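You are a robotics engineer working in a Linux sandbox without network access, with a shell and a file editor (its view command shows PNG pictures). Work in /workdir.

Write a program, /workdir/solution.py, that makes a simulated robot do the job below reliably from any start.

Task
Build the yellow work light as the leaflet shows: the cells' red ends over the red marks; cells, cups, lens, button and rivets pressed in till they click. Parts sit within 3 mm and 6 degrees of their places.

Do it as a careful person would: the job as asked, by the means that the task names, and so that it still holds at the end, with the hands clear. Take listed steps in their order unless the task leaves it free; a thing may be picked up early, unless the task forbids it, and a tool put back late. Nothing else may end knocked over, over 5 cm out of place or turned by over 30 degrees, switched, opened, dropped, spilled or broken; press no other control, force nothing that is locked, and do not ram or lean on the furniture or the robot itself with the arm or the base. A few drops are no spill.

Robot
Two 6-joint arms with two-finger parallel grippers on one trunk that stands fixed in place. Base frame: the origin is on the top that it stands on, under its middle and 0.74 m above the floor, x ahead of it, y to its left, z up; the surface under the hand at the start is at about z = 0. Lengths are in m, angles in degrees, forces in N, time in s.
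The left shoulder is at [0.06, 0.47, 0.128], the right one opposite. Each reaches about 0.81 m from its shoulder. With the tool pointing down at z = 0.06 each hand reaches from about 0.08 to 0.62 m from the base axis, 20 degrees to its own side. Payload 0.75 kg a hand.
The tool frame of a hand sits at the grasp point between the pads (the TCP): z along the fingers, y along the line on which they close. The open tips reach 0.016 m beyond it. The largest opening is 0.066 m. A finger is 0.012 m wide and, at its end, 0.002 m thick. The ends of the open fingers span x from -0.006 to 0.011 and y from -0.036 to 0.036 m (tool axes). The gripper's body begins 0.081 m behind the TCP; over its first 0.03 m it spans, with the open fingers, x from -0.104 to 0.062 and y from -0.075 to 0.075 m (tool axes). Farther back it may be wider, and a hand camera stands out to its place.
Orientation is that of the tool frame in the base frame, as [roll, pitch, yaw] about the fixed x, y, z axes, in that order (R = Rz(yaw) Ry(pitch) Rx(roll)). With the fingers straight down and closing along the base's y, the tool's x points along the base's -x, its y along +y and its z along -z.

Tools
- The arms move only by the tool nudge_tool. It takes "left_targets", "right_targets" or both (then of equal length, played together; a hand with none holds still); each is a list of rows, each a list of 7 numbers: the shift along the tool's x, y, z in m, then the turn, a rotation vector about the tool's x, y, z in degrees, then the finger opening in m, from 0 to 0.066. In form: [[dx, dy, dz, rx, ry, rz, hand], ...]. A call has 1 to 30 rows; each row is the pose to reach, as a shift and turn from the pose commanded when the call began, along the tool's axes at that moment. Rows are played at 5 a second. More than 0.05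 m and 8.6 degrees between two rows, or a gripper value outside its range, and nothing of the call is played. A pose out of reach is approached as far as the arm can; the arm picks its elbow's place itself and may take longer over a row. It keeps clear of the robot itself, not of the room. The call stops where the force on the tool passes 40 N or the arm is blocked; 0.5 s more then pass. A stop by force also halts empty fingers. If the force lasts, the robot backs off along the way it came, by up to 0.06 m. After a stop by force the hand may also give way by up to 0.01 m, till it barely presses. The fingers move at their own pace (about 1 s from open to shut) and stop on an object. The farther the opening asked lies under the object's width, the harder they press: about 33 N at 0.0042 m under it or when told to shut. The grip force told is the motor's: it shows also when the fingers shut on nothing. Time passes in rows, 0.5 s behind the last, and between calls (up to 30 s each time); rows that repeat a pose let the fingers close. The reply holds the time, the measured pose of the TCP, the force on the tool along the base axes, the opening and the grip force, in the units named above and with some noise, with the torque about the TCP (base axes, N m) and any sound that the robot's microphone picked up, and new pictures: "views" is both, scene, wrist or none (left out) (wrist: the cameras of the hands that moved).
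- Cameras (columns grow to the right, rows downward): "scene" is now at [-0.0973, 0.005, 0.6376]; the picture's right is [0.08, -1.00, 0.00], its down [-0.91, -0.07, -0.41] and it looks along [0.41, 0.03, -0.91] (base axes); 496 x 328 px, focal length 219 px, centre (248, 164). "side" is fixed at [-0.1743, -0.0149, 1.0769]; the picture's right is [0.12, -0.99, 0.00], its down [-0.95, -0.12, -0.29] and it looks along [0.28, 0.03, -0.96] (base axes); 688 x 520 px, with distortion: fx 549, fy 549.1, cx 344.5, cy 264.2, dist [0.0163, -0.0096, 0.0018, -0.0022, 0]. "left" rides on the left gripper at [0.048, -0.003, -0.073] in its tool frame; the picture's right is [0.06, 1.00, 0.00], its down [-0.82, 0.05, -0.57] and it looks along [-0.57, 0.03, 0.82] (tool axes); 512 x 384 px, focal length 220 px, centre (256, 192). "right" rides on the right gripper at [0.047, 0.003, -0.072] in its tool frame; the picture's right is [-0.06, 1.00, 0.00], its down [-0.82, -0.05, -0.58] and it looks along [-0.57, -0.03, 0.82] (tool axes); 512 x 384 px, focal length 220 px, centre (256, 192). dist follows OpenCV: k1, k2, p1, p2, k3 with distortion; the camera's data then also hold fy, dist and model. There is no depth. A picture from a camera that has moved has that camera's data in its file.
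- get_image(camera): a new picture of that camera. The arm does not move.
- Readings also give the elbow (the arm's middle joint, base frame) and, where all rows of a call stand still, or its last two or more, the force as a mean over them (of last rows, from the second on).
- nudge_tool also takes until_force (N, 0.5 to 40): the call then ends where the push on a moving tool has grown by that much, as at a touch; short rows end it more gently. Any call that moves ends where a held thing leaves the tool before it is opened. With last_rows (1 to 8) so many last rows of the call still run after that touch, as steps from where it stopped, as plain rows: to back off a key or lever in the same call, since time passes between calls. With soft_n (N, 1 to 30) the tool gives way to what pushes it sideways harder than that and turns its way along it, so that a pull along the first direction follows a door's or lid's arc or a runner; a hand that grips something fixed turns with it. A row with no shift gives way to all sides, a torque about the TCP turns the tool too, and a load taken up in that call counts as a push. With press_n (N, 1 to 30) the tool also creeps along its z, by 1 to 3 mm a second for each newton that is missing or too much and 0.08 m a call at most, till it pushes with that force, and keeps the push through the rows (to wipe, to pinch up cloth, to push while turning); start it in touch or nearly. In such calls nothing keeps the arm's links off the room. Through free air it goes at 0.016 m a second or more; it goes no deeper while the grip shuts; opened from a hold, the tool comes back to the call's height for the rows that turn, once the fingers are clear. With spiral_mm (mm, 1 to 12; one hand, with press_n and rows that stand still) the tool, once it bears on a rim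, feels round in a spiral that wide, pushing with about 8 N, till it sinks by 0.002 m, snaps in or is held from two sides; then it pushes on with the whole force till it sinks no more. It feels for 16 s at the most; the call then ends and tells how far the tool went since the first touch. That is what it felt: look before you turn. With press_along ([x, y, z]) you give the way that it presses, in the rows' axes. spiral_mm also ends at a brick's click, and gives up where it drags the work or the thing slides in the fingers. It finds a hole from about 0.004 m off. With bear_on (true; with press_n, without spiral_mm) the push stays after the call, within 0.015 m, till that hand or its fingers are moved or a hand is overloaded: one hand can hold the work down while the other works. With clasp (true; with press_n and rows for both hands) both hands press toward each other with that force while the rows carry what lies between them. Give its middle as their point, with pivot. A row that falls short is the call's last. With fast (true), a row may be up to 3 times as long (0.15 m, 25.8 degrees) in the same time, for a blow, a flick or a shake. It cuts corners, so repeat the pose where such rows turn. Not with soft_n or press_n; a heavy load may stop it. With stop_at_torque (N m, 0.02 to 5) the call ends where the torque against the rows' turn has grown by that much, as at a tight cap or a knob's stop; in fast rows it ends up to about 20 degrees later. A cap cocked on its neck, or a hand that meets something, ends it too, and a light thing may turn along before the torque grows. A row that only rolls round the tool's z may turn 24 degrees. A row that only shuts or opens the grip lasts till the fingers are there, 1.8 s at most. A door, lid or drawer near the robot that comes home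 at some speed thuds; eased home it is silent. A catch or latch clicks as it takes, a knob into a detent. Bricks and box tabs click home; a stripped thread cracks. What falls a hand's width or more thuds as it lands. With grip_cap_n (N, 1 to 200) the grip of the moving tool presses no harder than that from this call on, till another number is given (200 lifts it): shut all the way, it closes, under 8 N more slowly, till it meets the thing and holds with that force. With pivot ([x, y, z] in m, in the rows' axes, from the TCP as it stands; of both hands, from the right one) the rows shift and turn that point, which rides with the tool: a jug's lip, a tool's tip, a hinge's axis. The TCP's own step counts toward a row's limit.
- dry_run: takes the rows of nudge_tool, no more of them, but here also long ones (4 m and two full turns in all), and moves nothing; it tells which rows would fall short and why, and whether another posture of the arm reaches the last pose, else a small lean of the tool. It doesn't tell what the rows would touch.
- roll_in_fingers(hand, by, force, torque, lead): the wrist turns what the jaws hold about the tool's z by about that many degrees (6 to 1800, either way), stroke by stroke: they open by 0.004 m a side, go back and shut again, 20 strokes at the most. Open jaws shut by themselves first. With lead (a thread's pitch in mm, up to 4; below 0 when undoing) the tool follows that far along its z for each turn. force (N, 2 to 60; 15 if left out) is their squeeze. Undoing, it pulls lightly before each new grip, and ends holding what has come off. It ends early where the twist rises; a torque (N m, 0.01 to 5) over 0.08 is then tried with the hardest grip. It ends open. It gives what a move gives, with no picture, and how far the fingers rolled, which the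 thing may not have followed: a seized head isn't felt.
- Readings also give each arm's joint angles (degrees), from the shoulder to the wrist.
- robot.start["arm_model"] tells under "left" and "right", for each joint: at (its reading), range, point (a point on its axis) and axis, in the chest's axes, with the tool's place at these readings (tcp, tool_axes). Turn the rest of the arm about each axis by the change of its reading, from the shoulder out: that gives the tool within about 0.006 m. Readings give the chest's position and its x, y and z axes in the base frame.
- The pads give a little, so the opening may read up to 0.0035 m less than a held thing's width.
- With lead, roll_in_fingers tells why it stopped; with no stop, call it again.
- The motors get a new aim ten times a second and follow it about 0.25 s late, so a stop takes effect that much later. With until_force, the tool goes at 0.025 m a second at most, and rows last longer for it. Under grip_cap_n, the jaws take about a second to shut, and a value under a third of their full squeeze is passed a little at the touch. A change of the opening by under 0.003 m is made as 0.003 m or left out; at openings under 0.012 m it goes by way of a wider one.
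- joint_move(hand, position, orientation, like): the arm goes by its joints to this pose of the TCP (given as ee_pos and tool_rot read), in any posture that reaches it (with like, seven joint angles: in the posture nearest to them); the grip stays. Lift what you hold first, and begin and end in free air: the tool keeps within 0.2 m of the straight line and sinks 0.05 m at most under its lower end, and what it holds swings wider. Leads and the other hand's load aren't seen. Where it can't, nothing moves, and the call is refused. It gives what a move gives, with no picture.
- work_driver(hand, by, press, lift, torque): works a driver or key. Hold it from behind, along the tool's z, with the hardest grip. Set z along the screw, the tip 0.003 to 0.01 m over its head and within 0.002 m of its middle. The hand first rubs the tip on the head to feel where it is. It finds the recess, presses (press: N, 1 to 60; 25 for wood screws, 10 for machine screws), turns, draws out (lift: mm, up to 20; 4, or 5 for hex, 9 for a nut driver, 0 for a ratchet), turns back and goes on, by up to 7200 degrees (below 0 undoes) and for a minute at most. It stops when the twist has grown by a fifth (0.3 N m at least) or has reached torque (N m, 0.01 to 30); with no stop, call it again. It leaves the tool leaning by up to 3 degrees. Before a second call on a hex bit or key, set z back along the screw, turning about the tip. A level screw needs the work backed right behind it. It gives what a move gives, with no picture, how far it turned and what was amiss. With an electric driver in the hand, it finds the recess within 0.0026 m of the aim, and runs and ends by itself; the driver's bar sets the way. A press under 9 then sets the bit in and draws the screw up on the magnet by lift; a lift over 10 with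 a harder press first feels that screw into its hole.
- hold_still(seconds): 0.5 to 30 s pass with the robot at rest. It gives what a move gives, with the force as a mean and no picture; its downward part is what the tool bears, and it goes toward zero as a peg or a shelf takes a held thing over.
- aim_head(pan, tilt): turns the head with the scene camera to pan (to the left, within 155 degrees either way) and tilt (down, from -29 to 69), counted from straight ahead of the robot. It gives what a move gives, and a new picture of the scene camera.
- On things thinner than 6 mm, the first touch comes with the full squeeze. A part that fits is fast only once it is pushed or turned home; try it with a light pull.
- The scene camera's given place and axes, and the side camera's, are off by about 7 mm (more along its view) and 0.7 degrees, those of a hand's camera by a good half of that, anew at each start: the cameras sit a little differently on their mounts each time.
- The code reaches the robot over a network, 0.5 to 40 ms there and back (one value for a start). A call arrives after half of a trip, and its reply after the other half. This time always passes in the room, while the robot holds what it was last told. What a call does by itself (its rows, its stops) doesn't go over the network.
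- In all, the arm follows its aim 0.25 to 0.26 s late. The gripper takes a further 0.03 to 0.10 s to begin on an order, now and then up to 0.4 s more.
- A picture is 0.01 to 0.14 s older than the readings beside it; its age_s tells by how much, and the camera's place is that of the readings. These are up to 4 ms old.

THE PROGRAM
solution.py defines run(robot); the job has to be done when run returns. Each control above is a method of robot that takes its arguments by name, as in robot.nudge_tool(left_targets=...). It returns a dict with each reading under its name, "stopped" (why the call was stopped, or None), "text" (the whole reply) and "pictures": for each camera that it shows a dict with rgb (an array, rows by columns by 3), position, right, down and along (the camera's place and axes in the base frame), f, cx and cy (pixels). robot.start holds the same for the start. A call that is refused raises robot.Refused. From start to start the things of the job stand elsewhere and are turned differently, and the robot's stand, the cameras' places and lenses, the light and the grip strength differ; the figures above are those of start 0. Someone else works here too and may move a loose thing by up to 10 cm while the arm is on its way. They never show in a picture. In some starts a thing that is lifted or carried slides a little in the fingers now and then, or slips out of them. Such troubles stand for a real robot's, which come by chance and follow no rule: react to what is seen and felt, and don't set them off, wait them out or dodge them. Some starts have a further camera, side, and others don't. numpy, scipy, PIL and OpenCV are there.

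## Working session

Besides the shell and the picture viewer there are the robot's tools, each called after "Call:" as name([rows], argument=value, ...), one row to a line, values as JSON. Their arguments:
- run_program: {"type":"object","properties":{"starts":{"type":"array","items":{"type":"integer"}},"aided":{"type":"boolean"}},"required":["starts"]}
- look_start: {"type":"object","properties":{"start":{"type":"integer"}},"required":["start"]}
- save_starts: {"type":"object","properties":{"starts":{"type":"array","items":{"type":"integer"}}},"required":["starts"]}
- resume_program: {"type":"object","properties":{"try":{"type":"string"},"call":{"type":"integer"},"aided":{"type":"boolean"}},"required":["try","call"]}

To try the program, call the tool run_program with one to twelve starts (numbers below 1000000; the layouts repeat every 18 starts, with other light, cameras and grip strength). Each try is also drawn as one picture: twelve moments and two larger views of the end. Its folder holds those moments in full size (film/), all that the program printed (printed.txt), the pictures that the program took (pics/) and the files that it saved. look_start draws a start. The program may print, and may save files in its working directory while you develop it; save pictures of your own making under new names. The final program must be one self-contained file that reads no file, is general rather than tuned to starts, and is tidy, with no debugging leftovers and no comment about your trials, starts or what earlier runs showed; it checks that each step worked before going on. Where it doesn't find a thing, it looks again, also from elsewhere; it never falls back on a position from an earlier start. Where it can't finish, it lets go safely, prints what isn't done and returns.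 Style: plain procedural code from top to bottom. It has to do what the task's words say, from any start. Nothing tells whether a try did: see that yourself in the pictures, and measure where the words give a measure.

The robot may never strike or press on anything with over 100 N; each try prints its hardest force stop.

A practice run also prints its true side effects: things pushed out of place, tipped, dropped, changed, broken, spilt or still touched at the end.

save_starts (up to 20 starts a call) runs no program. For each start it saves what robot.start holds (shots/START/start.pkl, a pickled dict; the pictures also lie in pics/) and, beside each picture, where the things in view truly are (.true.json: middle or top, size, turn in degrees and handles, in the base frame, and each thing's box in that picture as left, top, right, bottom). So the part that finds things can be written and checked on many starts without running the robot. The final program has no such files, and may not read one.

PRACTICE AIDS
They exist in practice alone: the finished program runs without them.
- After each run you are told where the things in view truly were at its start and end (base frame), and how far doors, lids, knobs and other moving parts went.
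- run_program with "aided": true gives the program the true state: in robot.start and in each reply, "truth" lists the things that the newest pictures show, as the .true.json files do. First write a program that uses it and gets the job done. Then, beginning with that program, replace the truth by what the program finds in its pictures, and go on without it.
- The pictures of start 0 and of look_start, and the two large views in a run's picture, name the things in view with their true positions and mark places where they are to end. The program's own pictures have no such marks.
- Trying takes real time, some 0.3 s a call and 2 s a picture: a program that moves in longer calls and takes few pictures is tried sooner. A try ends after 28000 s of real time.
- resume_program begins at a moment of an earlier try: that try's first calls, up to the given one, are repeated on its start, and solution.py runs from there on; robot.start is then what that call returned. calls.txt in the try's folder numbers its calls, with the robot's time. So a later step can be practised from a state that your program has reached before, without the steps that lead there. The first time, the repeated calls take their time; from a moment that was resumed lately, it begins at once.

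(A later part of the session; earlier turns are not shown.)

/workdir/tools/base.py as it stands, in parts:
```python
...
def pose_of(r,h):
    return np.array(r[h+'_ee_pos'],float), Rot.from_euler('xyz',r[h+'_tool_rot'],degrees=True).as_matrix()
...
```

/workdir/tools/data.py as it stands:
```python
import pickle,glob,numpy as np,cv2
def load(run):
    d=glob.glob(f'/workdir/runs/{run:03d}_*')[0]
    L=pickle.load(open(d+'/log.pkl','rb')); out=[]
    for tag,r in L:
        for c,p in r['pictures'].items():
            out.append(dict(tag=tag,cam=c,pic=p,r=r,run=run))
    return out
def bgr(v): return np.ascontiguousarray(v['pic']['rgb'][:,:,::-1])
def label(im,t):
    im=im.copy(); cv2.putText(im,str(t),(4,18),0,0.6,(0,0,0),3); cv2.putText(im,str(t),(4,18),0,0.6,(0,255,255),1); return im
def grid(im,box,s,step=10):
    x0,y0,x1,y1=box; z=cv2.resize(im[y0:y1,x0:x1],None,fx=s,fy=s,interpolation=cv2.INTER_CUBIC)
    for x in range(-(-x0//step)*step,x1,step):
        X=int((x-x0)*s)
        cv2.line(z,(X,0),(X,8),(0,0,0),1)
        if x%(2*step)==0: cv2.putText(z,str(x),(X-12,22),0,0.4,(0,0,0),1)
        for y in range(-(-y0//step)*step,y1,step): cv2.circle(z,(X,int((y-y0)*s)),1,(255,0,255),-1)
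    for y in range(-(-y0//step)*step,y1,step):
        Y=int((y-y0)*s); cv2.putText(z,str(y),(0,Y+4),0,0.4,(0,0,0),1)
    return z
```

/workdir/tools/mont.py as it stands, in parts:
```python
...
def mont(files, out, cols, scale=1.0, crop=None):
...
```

View /workdir/v/a.png

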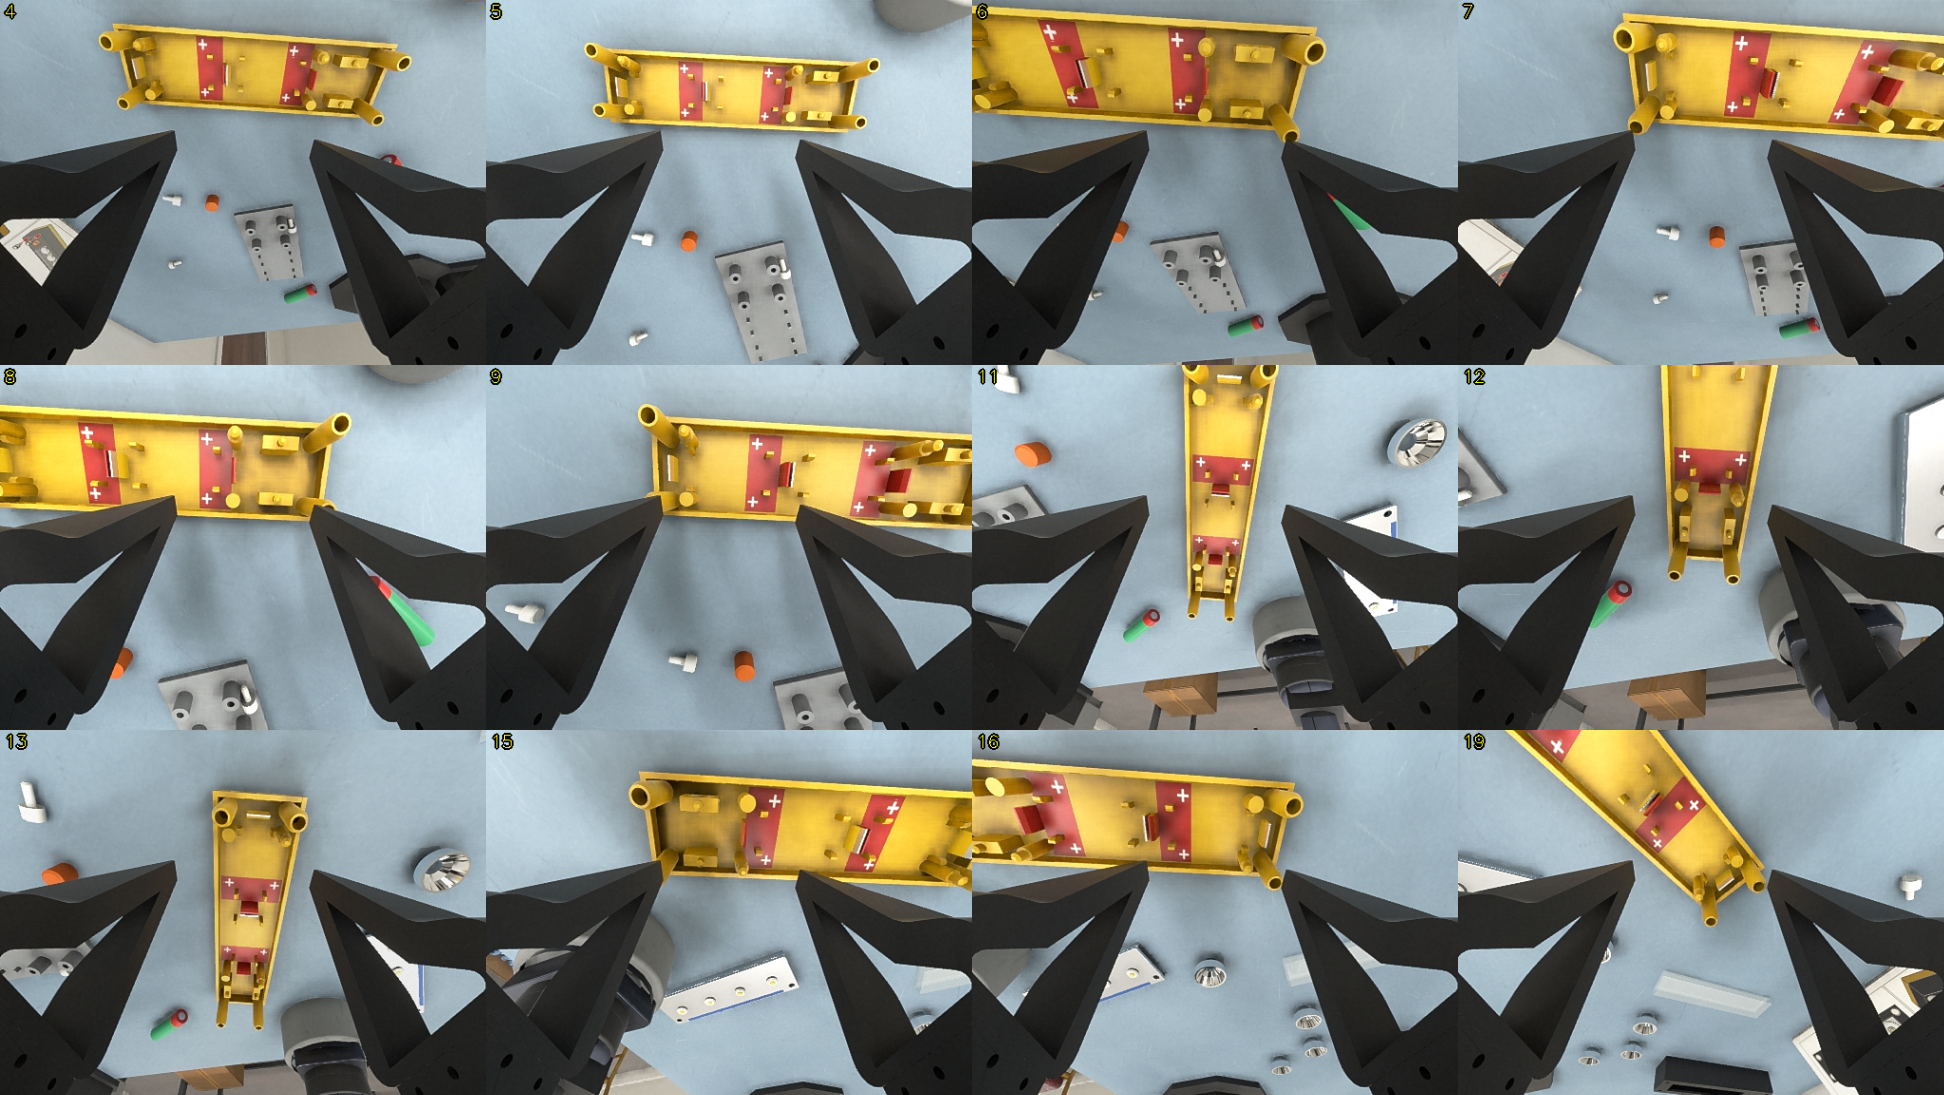

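```bash
cd /workdir; python3 - <<'E'
import sys; sys.path.insert(0,'tools')
from data import *; from mont import mont
V=load(5)
mont([grid(bgr(V[5]),(90,30,430,150),5),grid(bgr(V[8]),(50,35,390,170),5)],'v/a.png',1,1)
E
```

```text
(no output)
```

View /workdir/v/a.png

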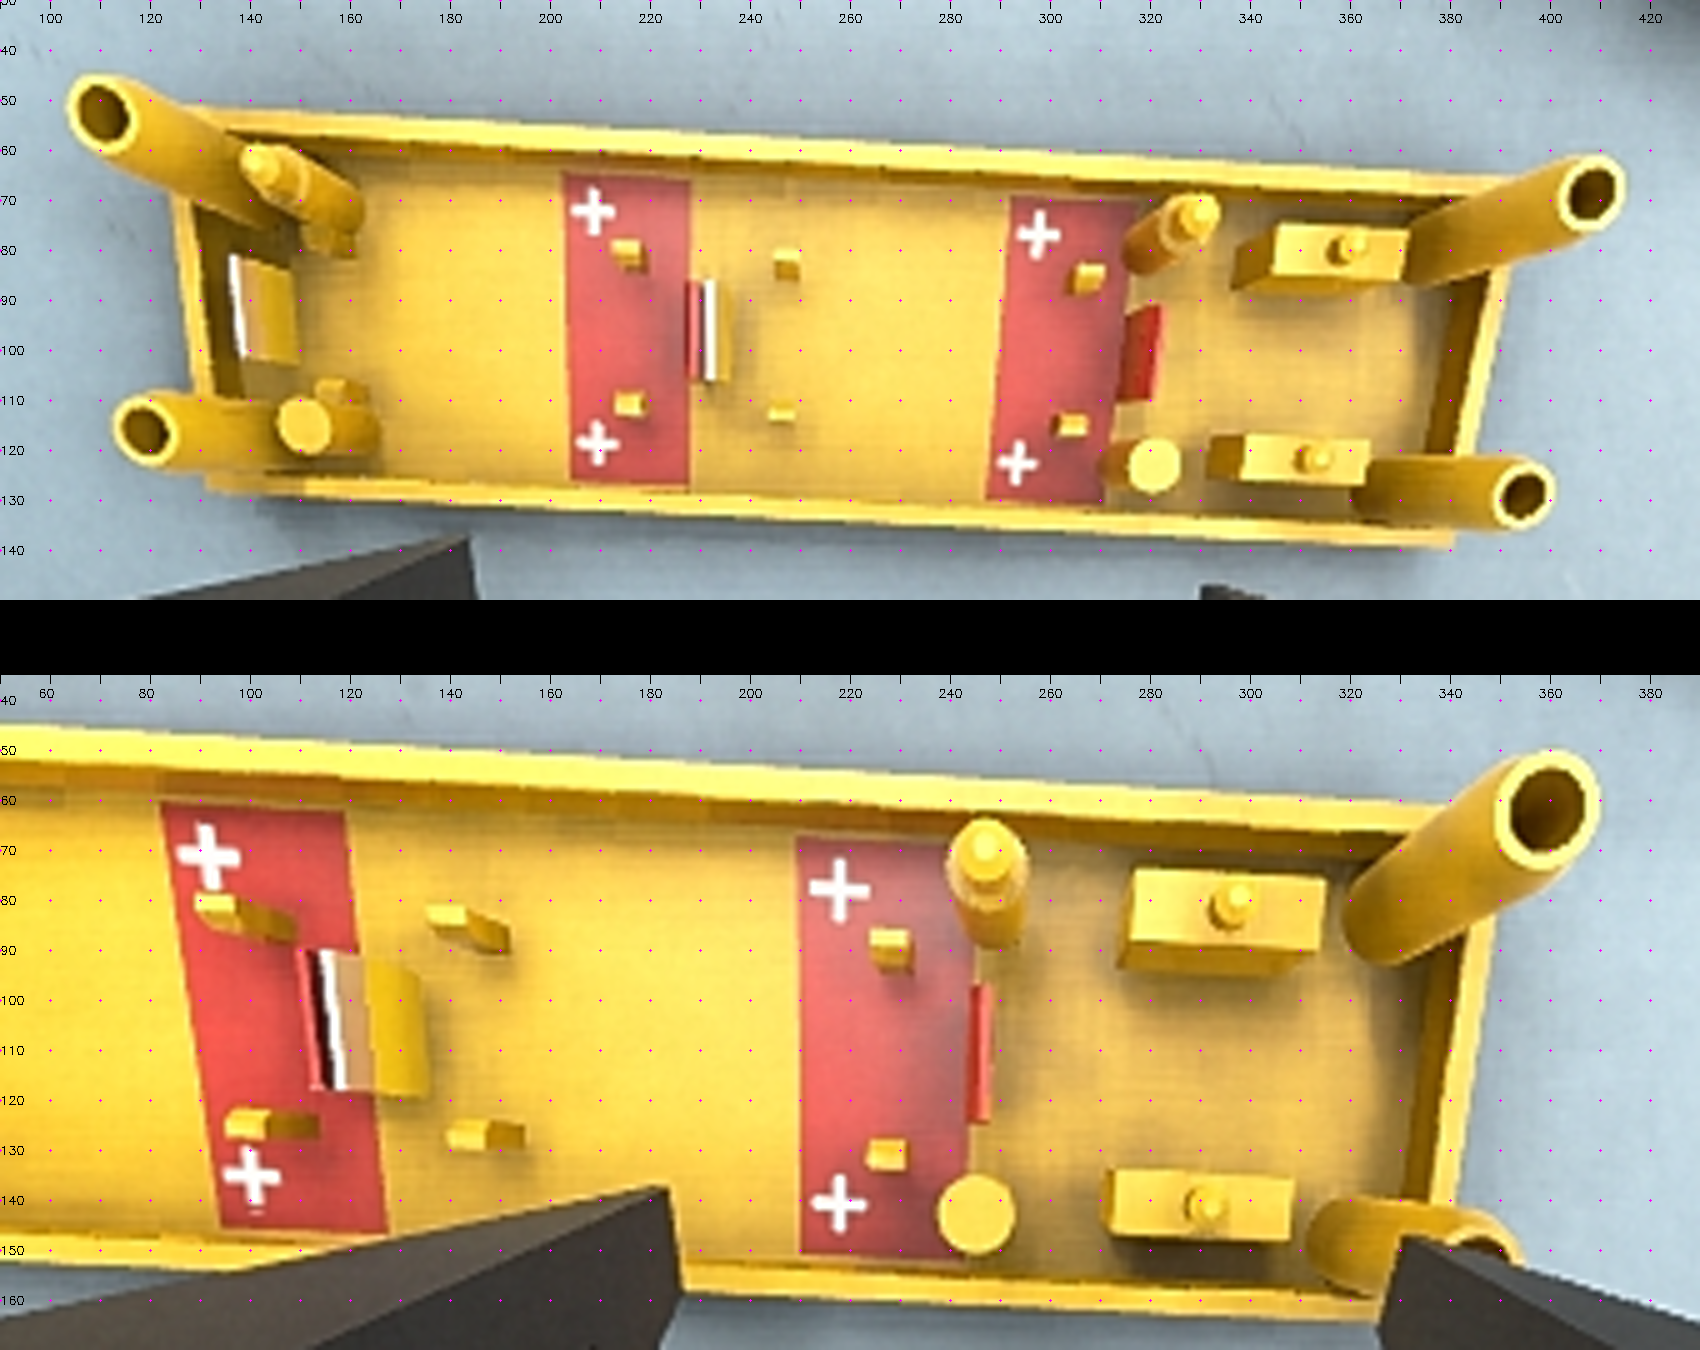

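```bash
cd /workdir; python3 - <<'E'
import sys; sys.path.insert(0,'tools')
from data import *; from mont import mont
V=load(5)
mont([grid(bgr(V[9]),(150,35,490,170),5),grid(bgr(V[15]),(140,35,480,170),5)],'v/a.png',1,1)
mont([grid(bgr(V[16]),(10,35,350,175),5),grid(bgr(V[7]),(150,10,490,150),5)],'v/b.png',1,1)
E
```

```text
(no output)
```

View /workdir/v/a.png

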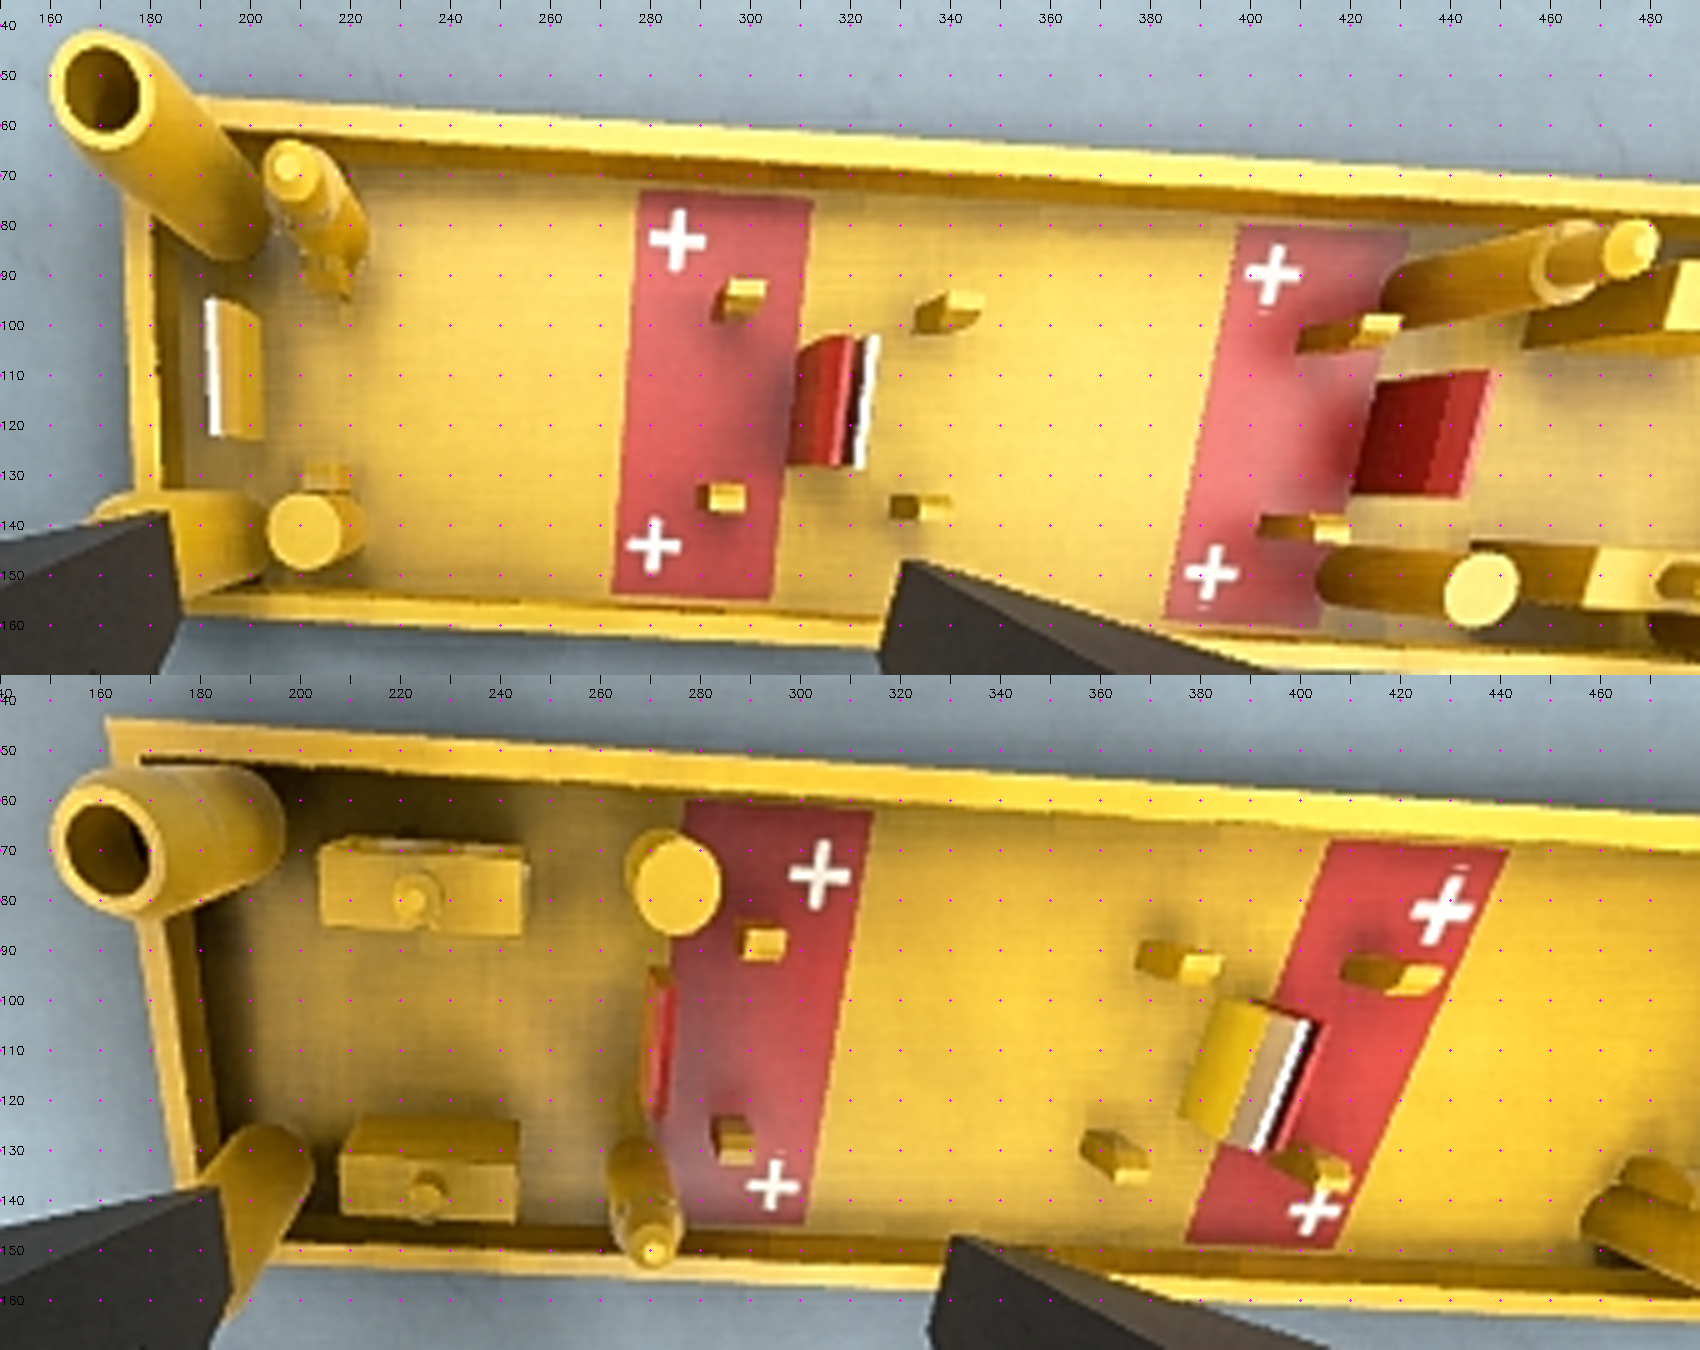

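View /workdir/v/b.png

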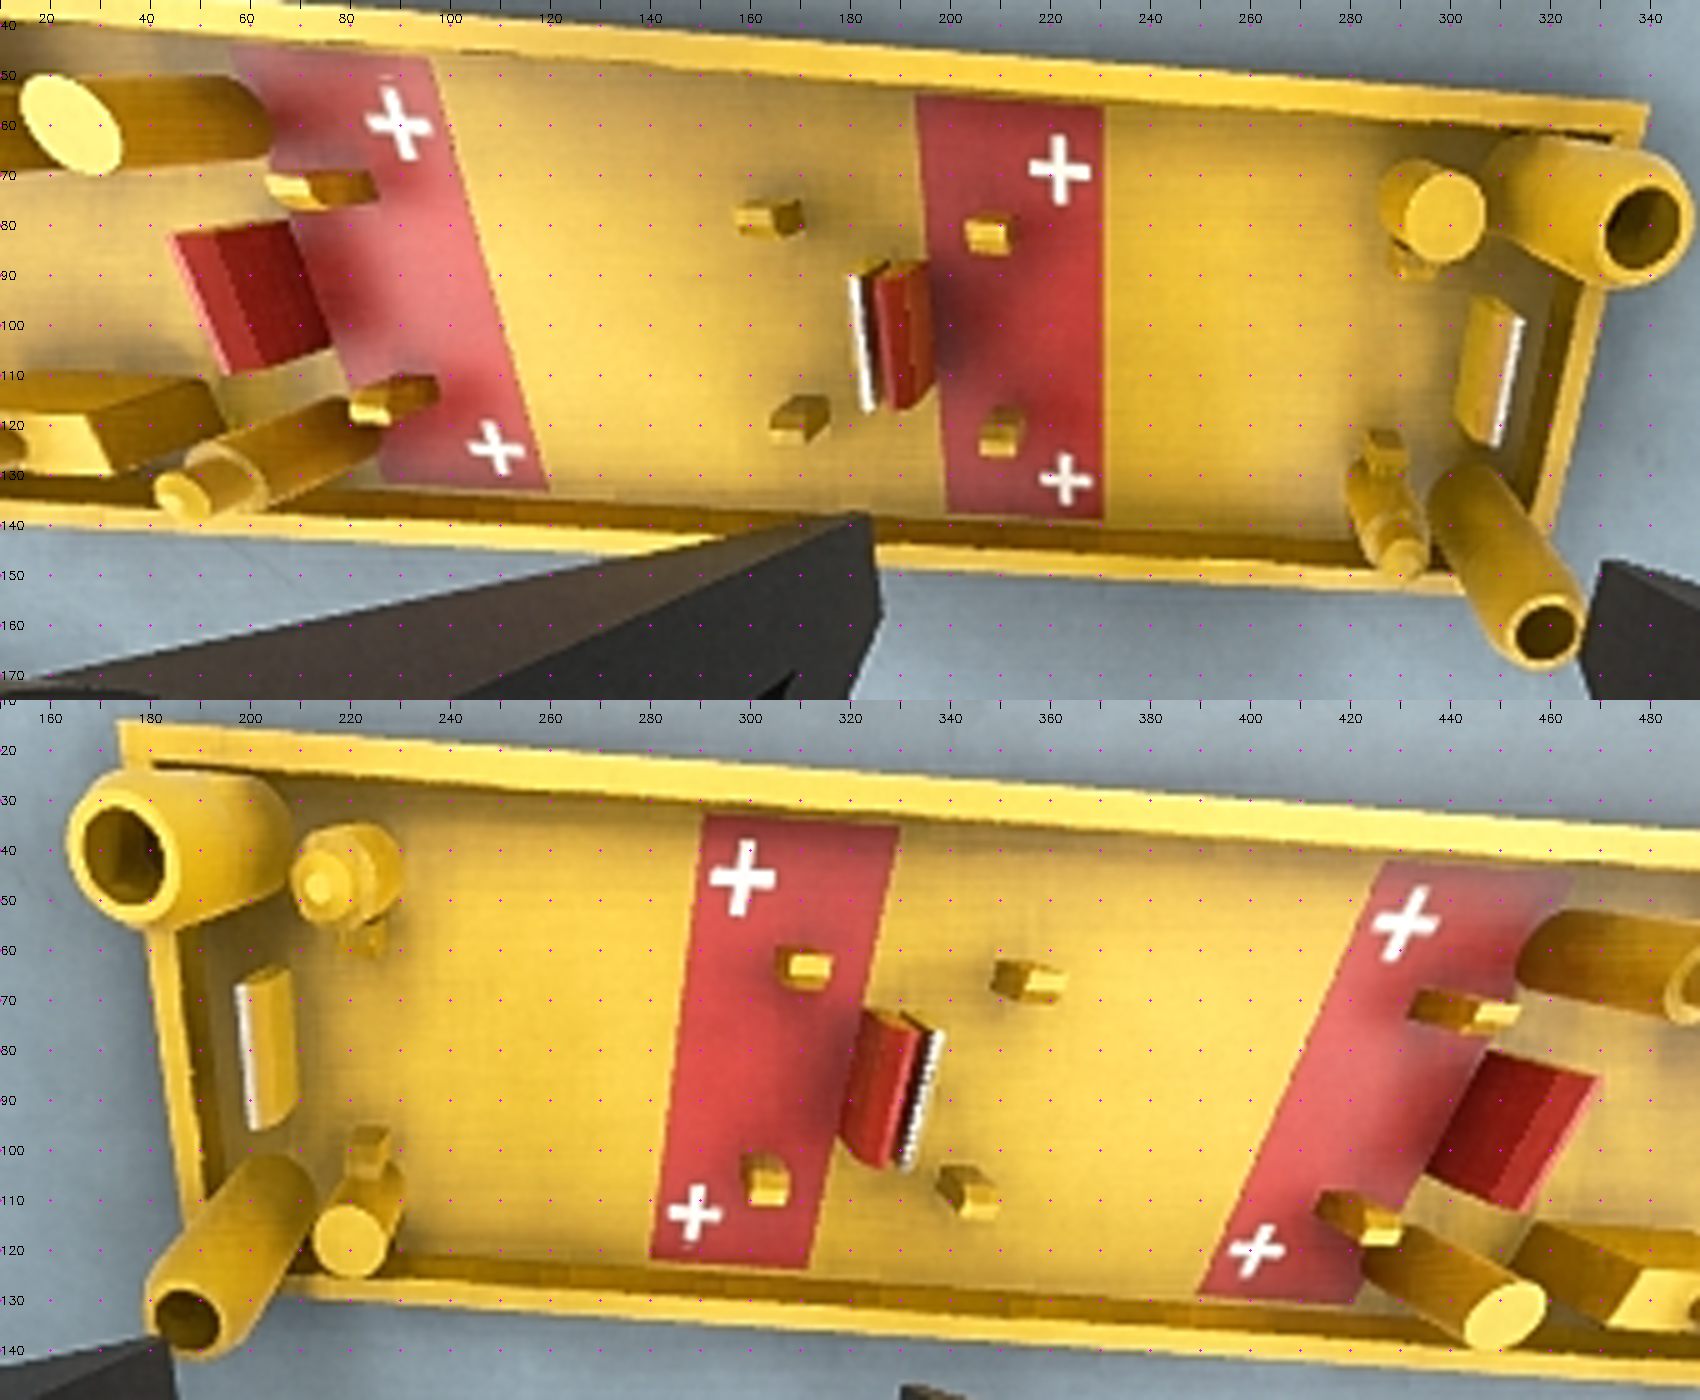

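```bash
cd /workdir; cat > tools/ba_back.py <<'E'
import sys; sys.path.insert(0,'tools')
from data import *; from scipy.optimize import least_squares
from scipy.spatial.transform import Rotation as Rot
np.set_printoptions(precision=2,suppress=True,linewidth=200)
V=load(5)
P={5:((90,30,0),"""pL+ 103 113;pL- 145 430;pR+ 1592 190;pR- 1524 493;A+ 593 211;A- 597 443;B+ 1038 234;B- 1017 463;aL+ 562 172;aR+ 690 182;aL- 571 480;aR- 690 484;bL+ 1011 197;bL- 986 497;bR- 1103 504;pinL+ 258 161;pinR+ 1199 212;fL- 304 427;fR- 1153 464;sw+ 1350 248;sw- 1317 459;doL+ 1278 225;diL+ 1272 275;diL- 1245 435;doL- 1241 479;diR- 1370 440;doR- 1364 485;rimL- 207 489;rimR- 1452 548;cAR+ 626 248;cAR- 629 404;cBL+ 786 258;cBL- 781 414;cBR+ 1090 273;cBR- 1072 425;w1+ 234 256;w1- 242 358;w2+ 710 280;w2- 710 380;r1+ 692 281;r1- 692 380;r2+ 1158 306;r2- 1150 400"""),
8:((50,35,675),"""pR+ 1547 808;A+ 208 856;A- 251 1176;B+ 839 889;B- 838 1203;aL+ 160 802;aR+ 345 812;aL- 221 1226;aR- 389 1232;bL+ 796 836;bL- 800 1253;bR- 965 1261;pinR+ 986 843;fR- 976 1214;sw+ 1235 902;sw- 1208 1208;doL+ 1133 869;doR+ 1326 878;diL+ 1127 941;diR+ 1318 949;diL- 1114 1170;diR- 1293 1177;doL- 1109 1234;doR- 1288 1241;cAR+ 215 905;cAR- 246 1122;cBL+ 447 915;cBL- 468 1135;cBR+ 889 941;cBR- 886 1155;w2+ 325 951;w2- 341 1091;r1+ 300 950;r1- 318 1090;r2+ 982 984;r2- 979 1122"""),
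9:((150,35,0),"""pL+ 102 91;A+ 678 240;A- 654 545;B+ 1272 275;B- 1211 573;aL+ 639 190;aR+ 813 200;aL- 611 592;aR- 772 599;bL+ 1238 226;bL- 1164 618;bR- 1318 627;pinL+ 287 163;pinR+ 1635 247;fL- 304 531;fR- 1482 590;cAR+ 746 290;cAR- 726 497;cBL+ 964 300;cBL- 935 507;cBR+ 1381 324;cBR- 1331 529;w1+ 210 298;w1- 214 435;w2+ 874 336;w2- 859 469;r1+ 850 336;r1- 836 465;r2+ 1490 371;r2- 1463 497"""),
15:((140,35,675),"""pR- 106 853;rimR- 105 716;inR- 140 758;B- 820 875;B+ 773 1186;A- 1442 910;A+ 1314 1211;bR- 686 801;bL- 873 812;bL+ 803 1224;aR- 1329 840;aL- 1510 851;aR+ 1186 1242;aL+ 1336 1248;fR- 677 887;pinR+ 654 1251;sw- 413 900;sw+ 425 1197;doR- 318 849;doL- 523 858;diR- 322 926;diL- 521 935;diR+ 340 1154;diL+ 519 1161;doR+ 344 1218;doL+ 518 1222;cBR- 765 944;cBR+ 735 1152;cBL- 1201 965;cBL+ 1130 1174;cAR- 1415 980;cAR+ 1333 1181;w2- 1305 1019;w2+ 1255 1152;r2- 668 988;r2+ 660 1118"""),
16:((10,35,0),"""pL- 1643 227;pL+ 1545 630;rimL- 1648 103;B- 398 124;B+ 496 448;A- 1059 170;A+ 1065 479;bL- 431 58;bL+ 550 491;aR- 915 96;aL- 1105 106;aR+ 947 513;aL+ 1104 520;fR- 71 125;fL- 1444 217;pinR+ 172 496;pinL+ 1405 559;w1- 1520 318;w1+ 1494 446;w2- 853 277;w2+ 868 411;r2- 171 235;r2+ 229 374"""),
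7:((150,10,700),"""pL+ 124 853;pL- 188 1322;rimL+ 117 719;A+ 743 878;A- 694 1213;B+ 1405 923;B- 1256 1250;aL+ 703 815;aR+ 900 827;aL- 650 1258;aR- 808 1268;bL+ 1386 860;bL- 1198 1293;pinL+ 317 884;fL- 350 1241;fR- 1504 1316;w1+ 240 985;w1- 254 1129;r2+ 1598 1077;r2- 1523 1211""")}
obs=[]
for v,((x0,y0,o),s) in P.items():
    for e in s.split(';'):
        n,X,Y=e.split(); 
        if n.startswith('in'): continue
        obs.append((v,n[:-1],1 if n[-1]=='+' else -1,x0+int(X)/5,y0+(int(Y)-o)/5))
names=sorted(set(o[1] for o in obs)); views=list(P)
Ro=Rot.from_euler('z',156,degrees=True).as_matrix(); To=np.array([180,36,0.])
C0={}
for v in views:
    p=V[v]['pic']; Rc=np.array([p['right'],p['down'],p['along']]).T
    C0[v]=(Ro.T@(p['position']*1000-To),Ro.T@Rc)
def res(x,w=1.0):
    X=dict(zip(names,x[:3*len(names)].reshape(-1,3))); D=x[3*len(names):-3].reshape(-1,6); r=[]
    cams={v:(C0[v][0]+d[:3],Rot.from_rotvec(d[3:],degrees=True).as_matrix()@C0[v][1]) for v,d in zip(views,D)}
    f=219.8+x[-3]
    for v,n,s,u,vv in obs:
        c,R=cams[v]; q=R.T@(X[n]*[1,s,1]-c); r+=[256+x[-2]+f*q[0]/q[2]-u,192+x[-1]+f*q[1]/q[2]-vv]
    r+=list((D/[30,30,30,10,10,10]).ravel())
    r+=[(X['rimL'][0]+105)*10,(X['rimR'][0]-105)*10,(X['rimL'][2]-X['rimR'][2])*10,(X['pL'][2]-X['pR'][2])*10,(X['pL'][2]-44.6)*10,x[-3]*w,x[-2]*w,x[-1]*w]
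    return np.array(r)
for w in(10,0.01):
    x=np.zeros(3*len(names)+6*len(views)+3)
    S=least_squares(res,x,args=(w,)); x=S.x
    print('rms',np.sqrt(np.mean(S.fun[:2*len(obs)]**2)),x[-3:])
    if w==10:
        for n,p in zip(names,x[:3*len(names)].reshape(-1,3)): print(n,p,end=' | ')
    print(x[3*len(names):-3].reshape(-1,6))
E
python3 tools/ba_back.py
```

```text
rms 0.32096139402889184 [-0.    0.01 -0.  ]
A [-41.62  17.95   4.33] | B [31.13 17.91  3.95] | aL [-46.75  23.78   3.78] | aR [-25.76  23.71   3.64] | bL [26.25 23.76  3.22] | bR [47.08 23.84  3.53] | cAR [-34.63  11.33  14.25] | cBL [-9.68 11.54 14.06] | cBR [38.38 11.36 13.92] | diL [64.24 11.56 20.18] | diR [84.04 11.53 20.47] | doL [64.22 18.39 20.55] | doR [83.86 18.3  21.49] | fL [-82.62  17.08  24.55] | fR [49.37 17.   24.15] | pL [-95.51  19.09  44.6 ] | pR [95.96 18.81 44.6 ] | pinL [-82.74  17.27  31.48] | pinR [49.4  16.99 31.29] | r1 [-23.5    7.    18.26] | r2 [48.87  6.87 18.48] | rimL [-105.     28.05   13.02] | rimR [105.    28.04  13.01] | sw [74.43 14.83 24.18] | w1 [-93.85   7.11  18.78] | w2 [-20.81   7.12  18.44] | [[ 2.96 -1.12 -0.59 -1.62  1.34 -0.4 ]
 [ 2.66 -1.05 -1.19 -1.78  1.23 -0.74]
 [ 1.87 -0.16 -0.08 -1.7   0.67 -0.67]
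 [ 0.68  2.23  2.56 -1.94  1.67 -0.37]
 [ 1.54  3.95  4.05 -2.33  1.37 -0.09]
 [ 1.14  0.78  1.04 -1.91  1.48 -0.32]]
rms 0.31064916957294036 [-4.46  0.98 -5.65]
[[ 4.12 -0.53 -5.24 -0.81  1.47 -0.37]
 [ 3.54 -0.25 -4.63 -1.08  1.37 -0.75]
 [ 2.93  0.39 -3.22 -0.87  0.92 -0.61]
 [ 0.59  2.57 -0.87 -2.73  1.78 -0.33]
 [ 1.3   4.22  0.76 -3.08  1.48 -0.05]
 [ 2.06  0.4  -2.19 -1.26  1.72 -0.31]]
```

```bash
cd /workdir; python3 - <<'E'
import sys,pickle; sys.path.insert(0,'tools')
from data import *; from mont import mont; from base import pose_of
np.set_printoptions(precision=3,suppress=True,linewidth=200)
V=load(5)
def g(im): return (255*(im/255.)**0.6).astype(np.uint8)
mont([label(g(bgr(V[i])),(i,V[i]['r'][V[i]['cam']+'_opening'])) for i in (25,22,23,24,51,50)],'v/a.png',3,1.25)
for s in range(8):
    d=pickle.load(open(f'shots/{s}/start.pkl','rb'))
    for h in('left','right'):
        p,R=pose_of(d,h); c=d['pictures'][h]
        print(s,h,R.T@(c['position']-p)*1000,R.T@c['right'],R.T@c['along'],c['f'])
E
```

```text
0 left [ 48.04   -2.869 -72.735] [ 0.06   0.998 -0.001] [-0.573  0.035  0.819] 219.8
0 right [ 47.337   3.164 -72.027] [-0.059  0.998  0.   ] [-0.574 -0.034  0.818] 219.8
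1 left [ 47.441  -2.807 -72.46 ] [0.06  0.998 0.   ] [-0.574  0.034  0.818] 219.8
1 right [ 47.356   3.324 -73.24 ] [-0.06   0.998  0.   ] [-0.574 -0.035  0.818] 219.8
2 left [ 47.512  -3.248 -72.155] [0.06  0.998 0.   ] [-0.575  0.034  0.818] 219.8
2 right [ 46.925   2.191 -73.337] [-0.06   0.998  0.   ] [-0.575 -0.035  0.818] 219.8
3 left [ 47.842  -2.735 -72.448] [ 0.061  0.998 -0.001] [-0.574  0.036  0.818] 219.8
3 right [ 48.425   3.474 -73.128] [-0.059  0.998 -0.   ] [-0.574 -0.033  0.818] 219.8
4 left [ 47.208  -2.75  -72.275] [ 0.06   0.998 -0.001] [-0.573  0.035  0.819] 219.8
4 right [ 47.021   2.977 -73.128] [-0.06   0.998 -0.   ] [-0.572 -0.034  0.819] 219.8
5 left [ 48.02   -2.709 -72.216] [0.06  0.998 0.   ] [-0.574  0.035  0.818] 219.8
5 right [ 47.937   3.707 -73.261] [-0.06   0.998 -0.   ] [-0.575 -0.034  0.817] 219.8
6 left [ 47.65   -2.876 -72.646] [0.06  0.998 0.   ] [-0.575  0.034  0.818] 219.8
6 right [ 47.597   3.171 -73.114] [-0.058  0.998  0.001] [-0.574 -0.035  0.818] 219.8
7 left [ 47.55   -2.677 -72.544] [ 0.06   0.998 -0.002] [-0.574  0.036  0.818] 219.8
7 right [ 47.23    2.14  -73.228] [-0.058  0.998 -0.002] [-0.574 -0.032  0.818] 219.8
```

View /workdir/v/a.png

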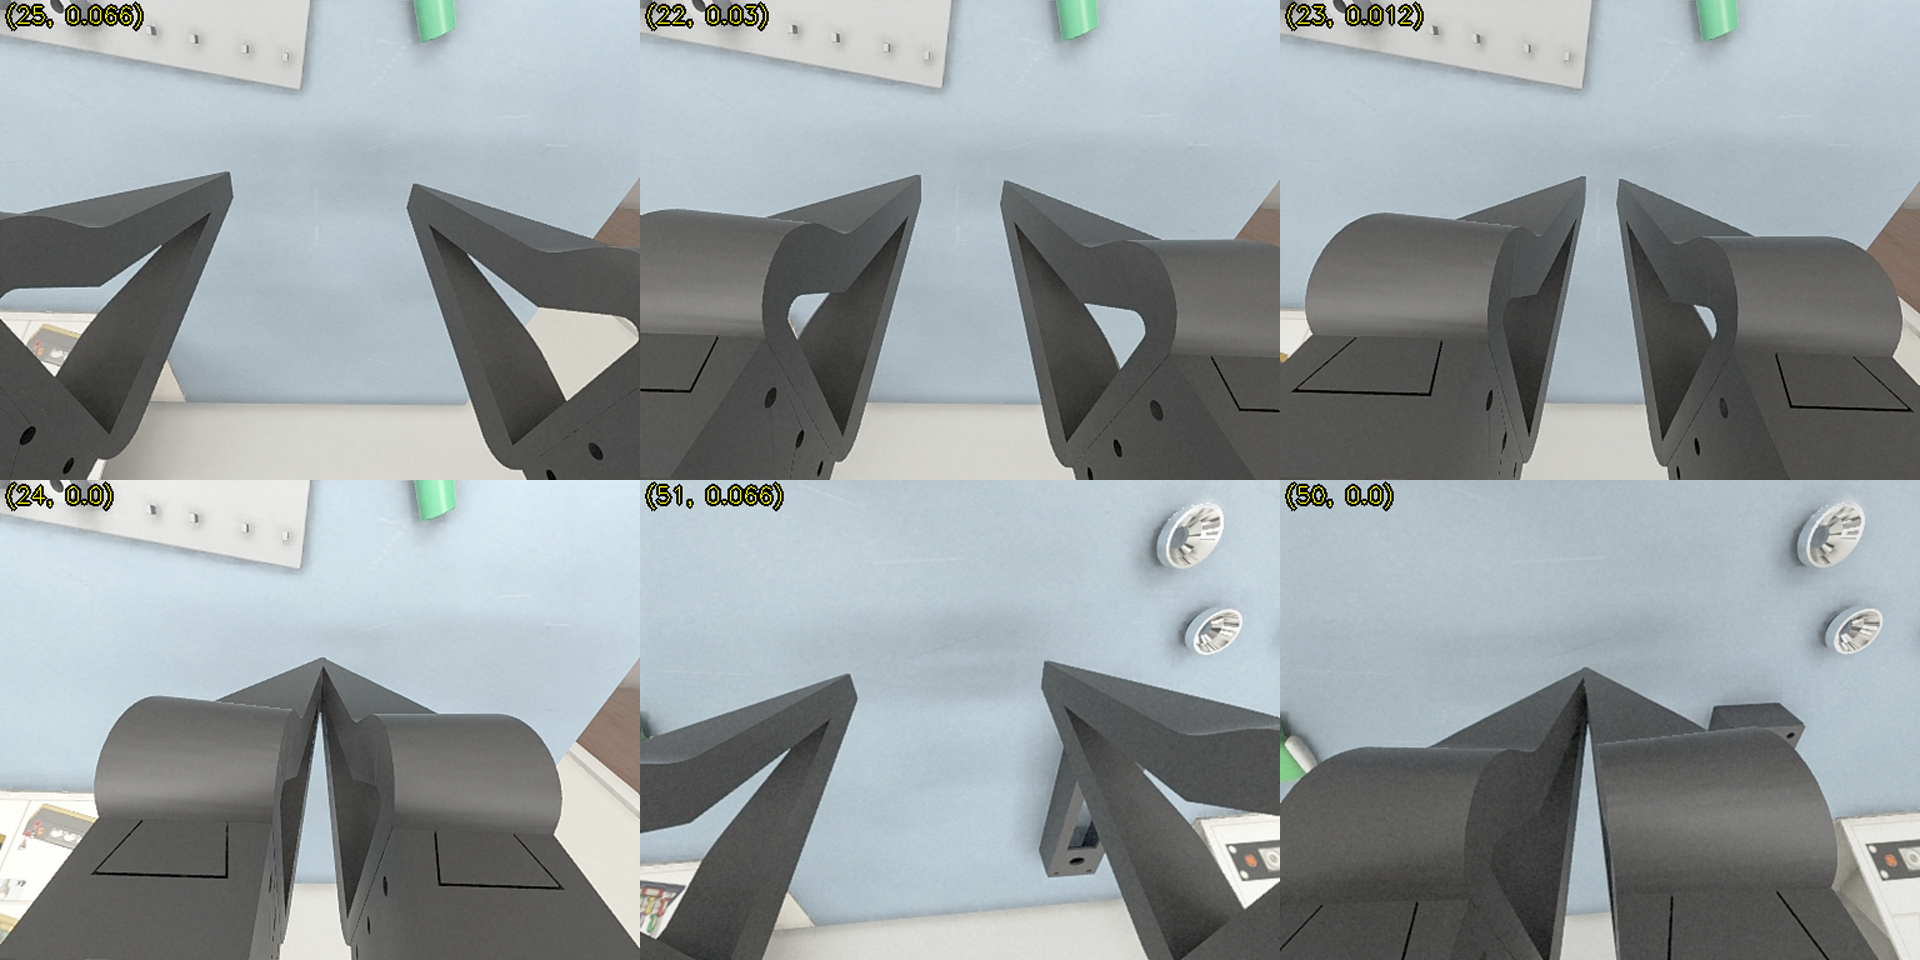

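```bash
cd /workdir; python3 - <<'E'
import sys,pickle; sys.path.insert(0,'tools')
from data import *; from mont import mont; from base import pose_of
np.set_printoptions(precision=4,suppress=True,linewidth=200)
V=load(5)
def g(im): return (255*(im/255.)**0.55).astype(np.uint8)
mont([grid(g(bgr(V[i])),(0,124,512,384),3.6,20) for i in (25,22)],'v/a.png',1,1)
for v in V[4:14]+V[21:25]:
    p,R=pose_of(v['r'],'left'); c=v['pic']
    print(R.T@(c['position']-p)*1000,R.T@c['right'],R.T@c['along'],c['age_s'])
E
```

```text
[ 47.4343  -3.3082 -72.6007] [ 0.059   0.9983 -0.0024] [-0.575   0.036   0.8174] 0.041
[ 47.53    -3.0371 -72.3625] [ 0.0603  0.9982 -0.0032] [-0.5747  0.0374  0.8175] 0.03
[ 47.4819  -3.1088 -72.2586] [ 0.0584  0.9984 -0.0035] [-0.5743  0.0365  0.8178] 0.029
[ 47.7301  -3.3366 -72.3619] [ 0.0591  0.9983 -0.0027] [-0.5753  0.0362  0.8172] 0.051
[ 47.3279  -3.1674 -72.6949] [ 0.0591  0.9982 -0.0042] [-0.5744  0.0376  0.8177] 0.05
[ 46.7968  -3.2466 -72.5216] [ 0.0602  0.9982 -0.0031] [-0.5748  0.0372  0.8174] 0.039
[ 47.555   -2.9291 -72.4782] [ 0.0581  0.9984 -0.0023] [-0.5746  0.0353  0.8177] 0.039
[ 47.6468  -3.0585 -72.2214] [0.0586 0.9984 0.0012] [-0.5756  0.0328  0.817 ] 0.047
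[ 47.9339  -3.2389 -72.1745] [0.0595 0.9982 0.0007] [-0.5766  0.0338  0.8164] 0.046
[ 47.9771  -3.071  -72.3565] [0.059  0.9983 0.0013] [-0.5761  0.033   0.8166] 0.035
[ 47.1031  -2.6046 -72.5736] [ 0.0584  0.9984 -0.0019] [-0.5718  0.0349  0.8196] 0.037
[ 47.2     -2.9135 -72.5664] [ 0.059   0.9983 -0.0024] [-0.5713  0.0358  0.82  ] 0.038
[ 47.2     -2.8354 -72.2644] [ 0.0578  0.9983 -0.0029] [-0.5714  0.0356  0.8198] 0.029
[ 47.5     -2.8819 -72.1702] [ 0.0586  0.9983 -0.0027] [-0.5722  0.0358  0.8193] 0.054
```

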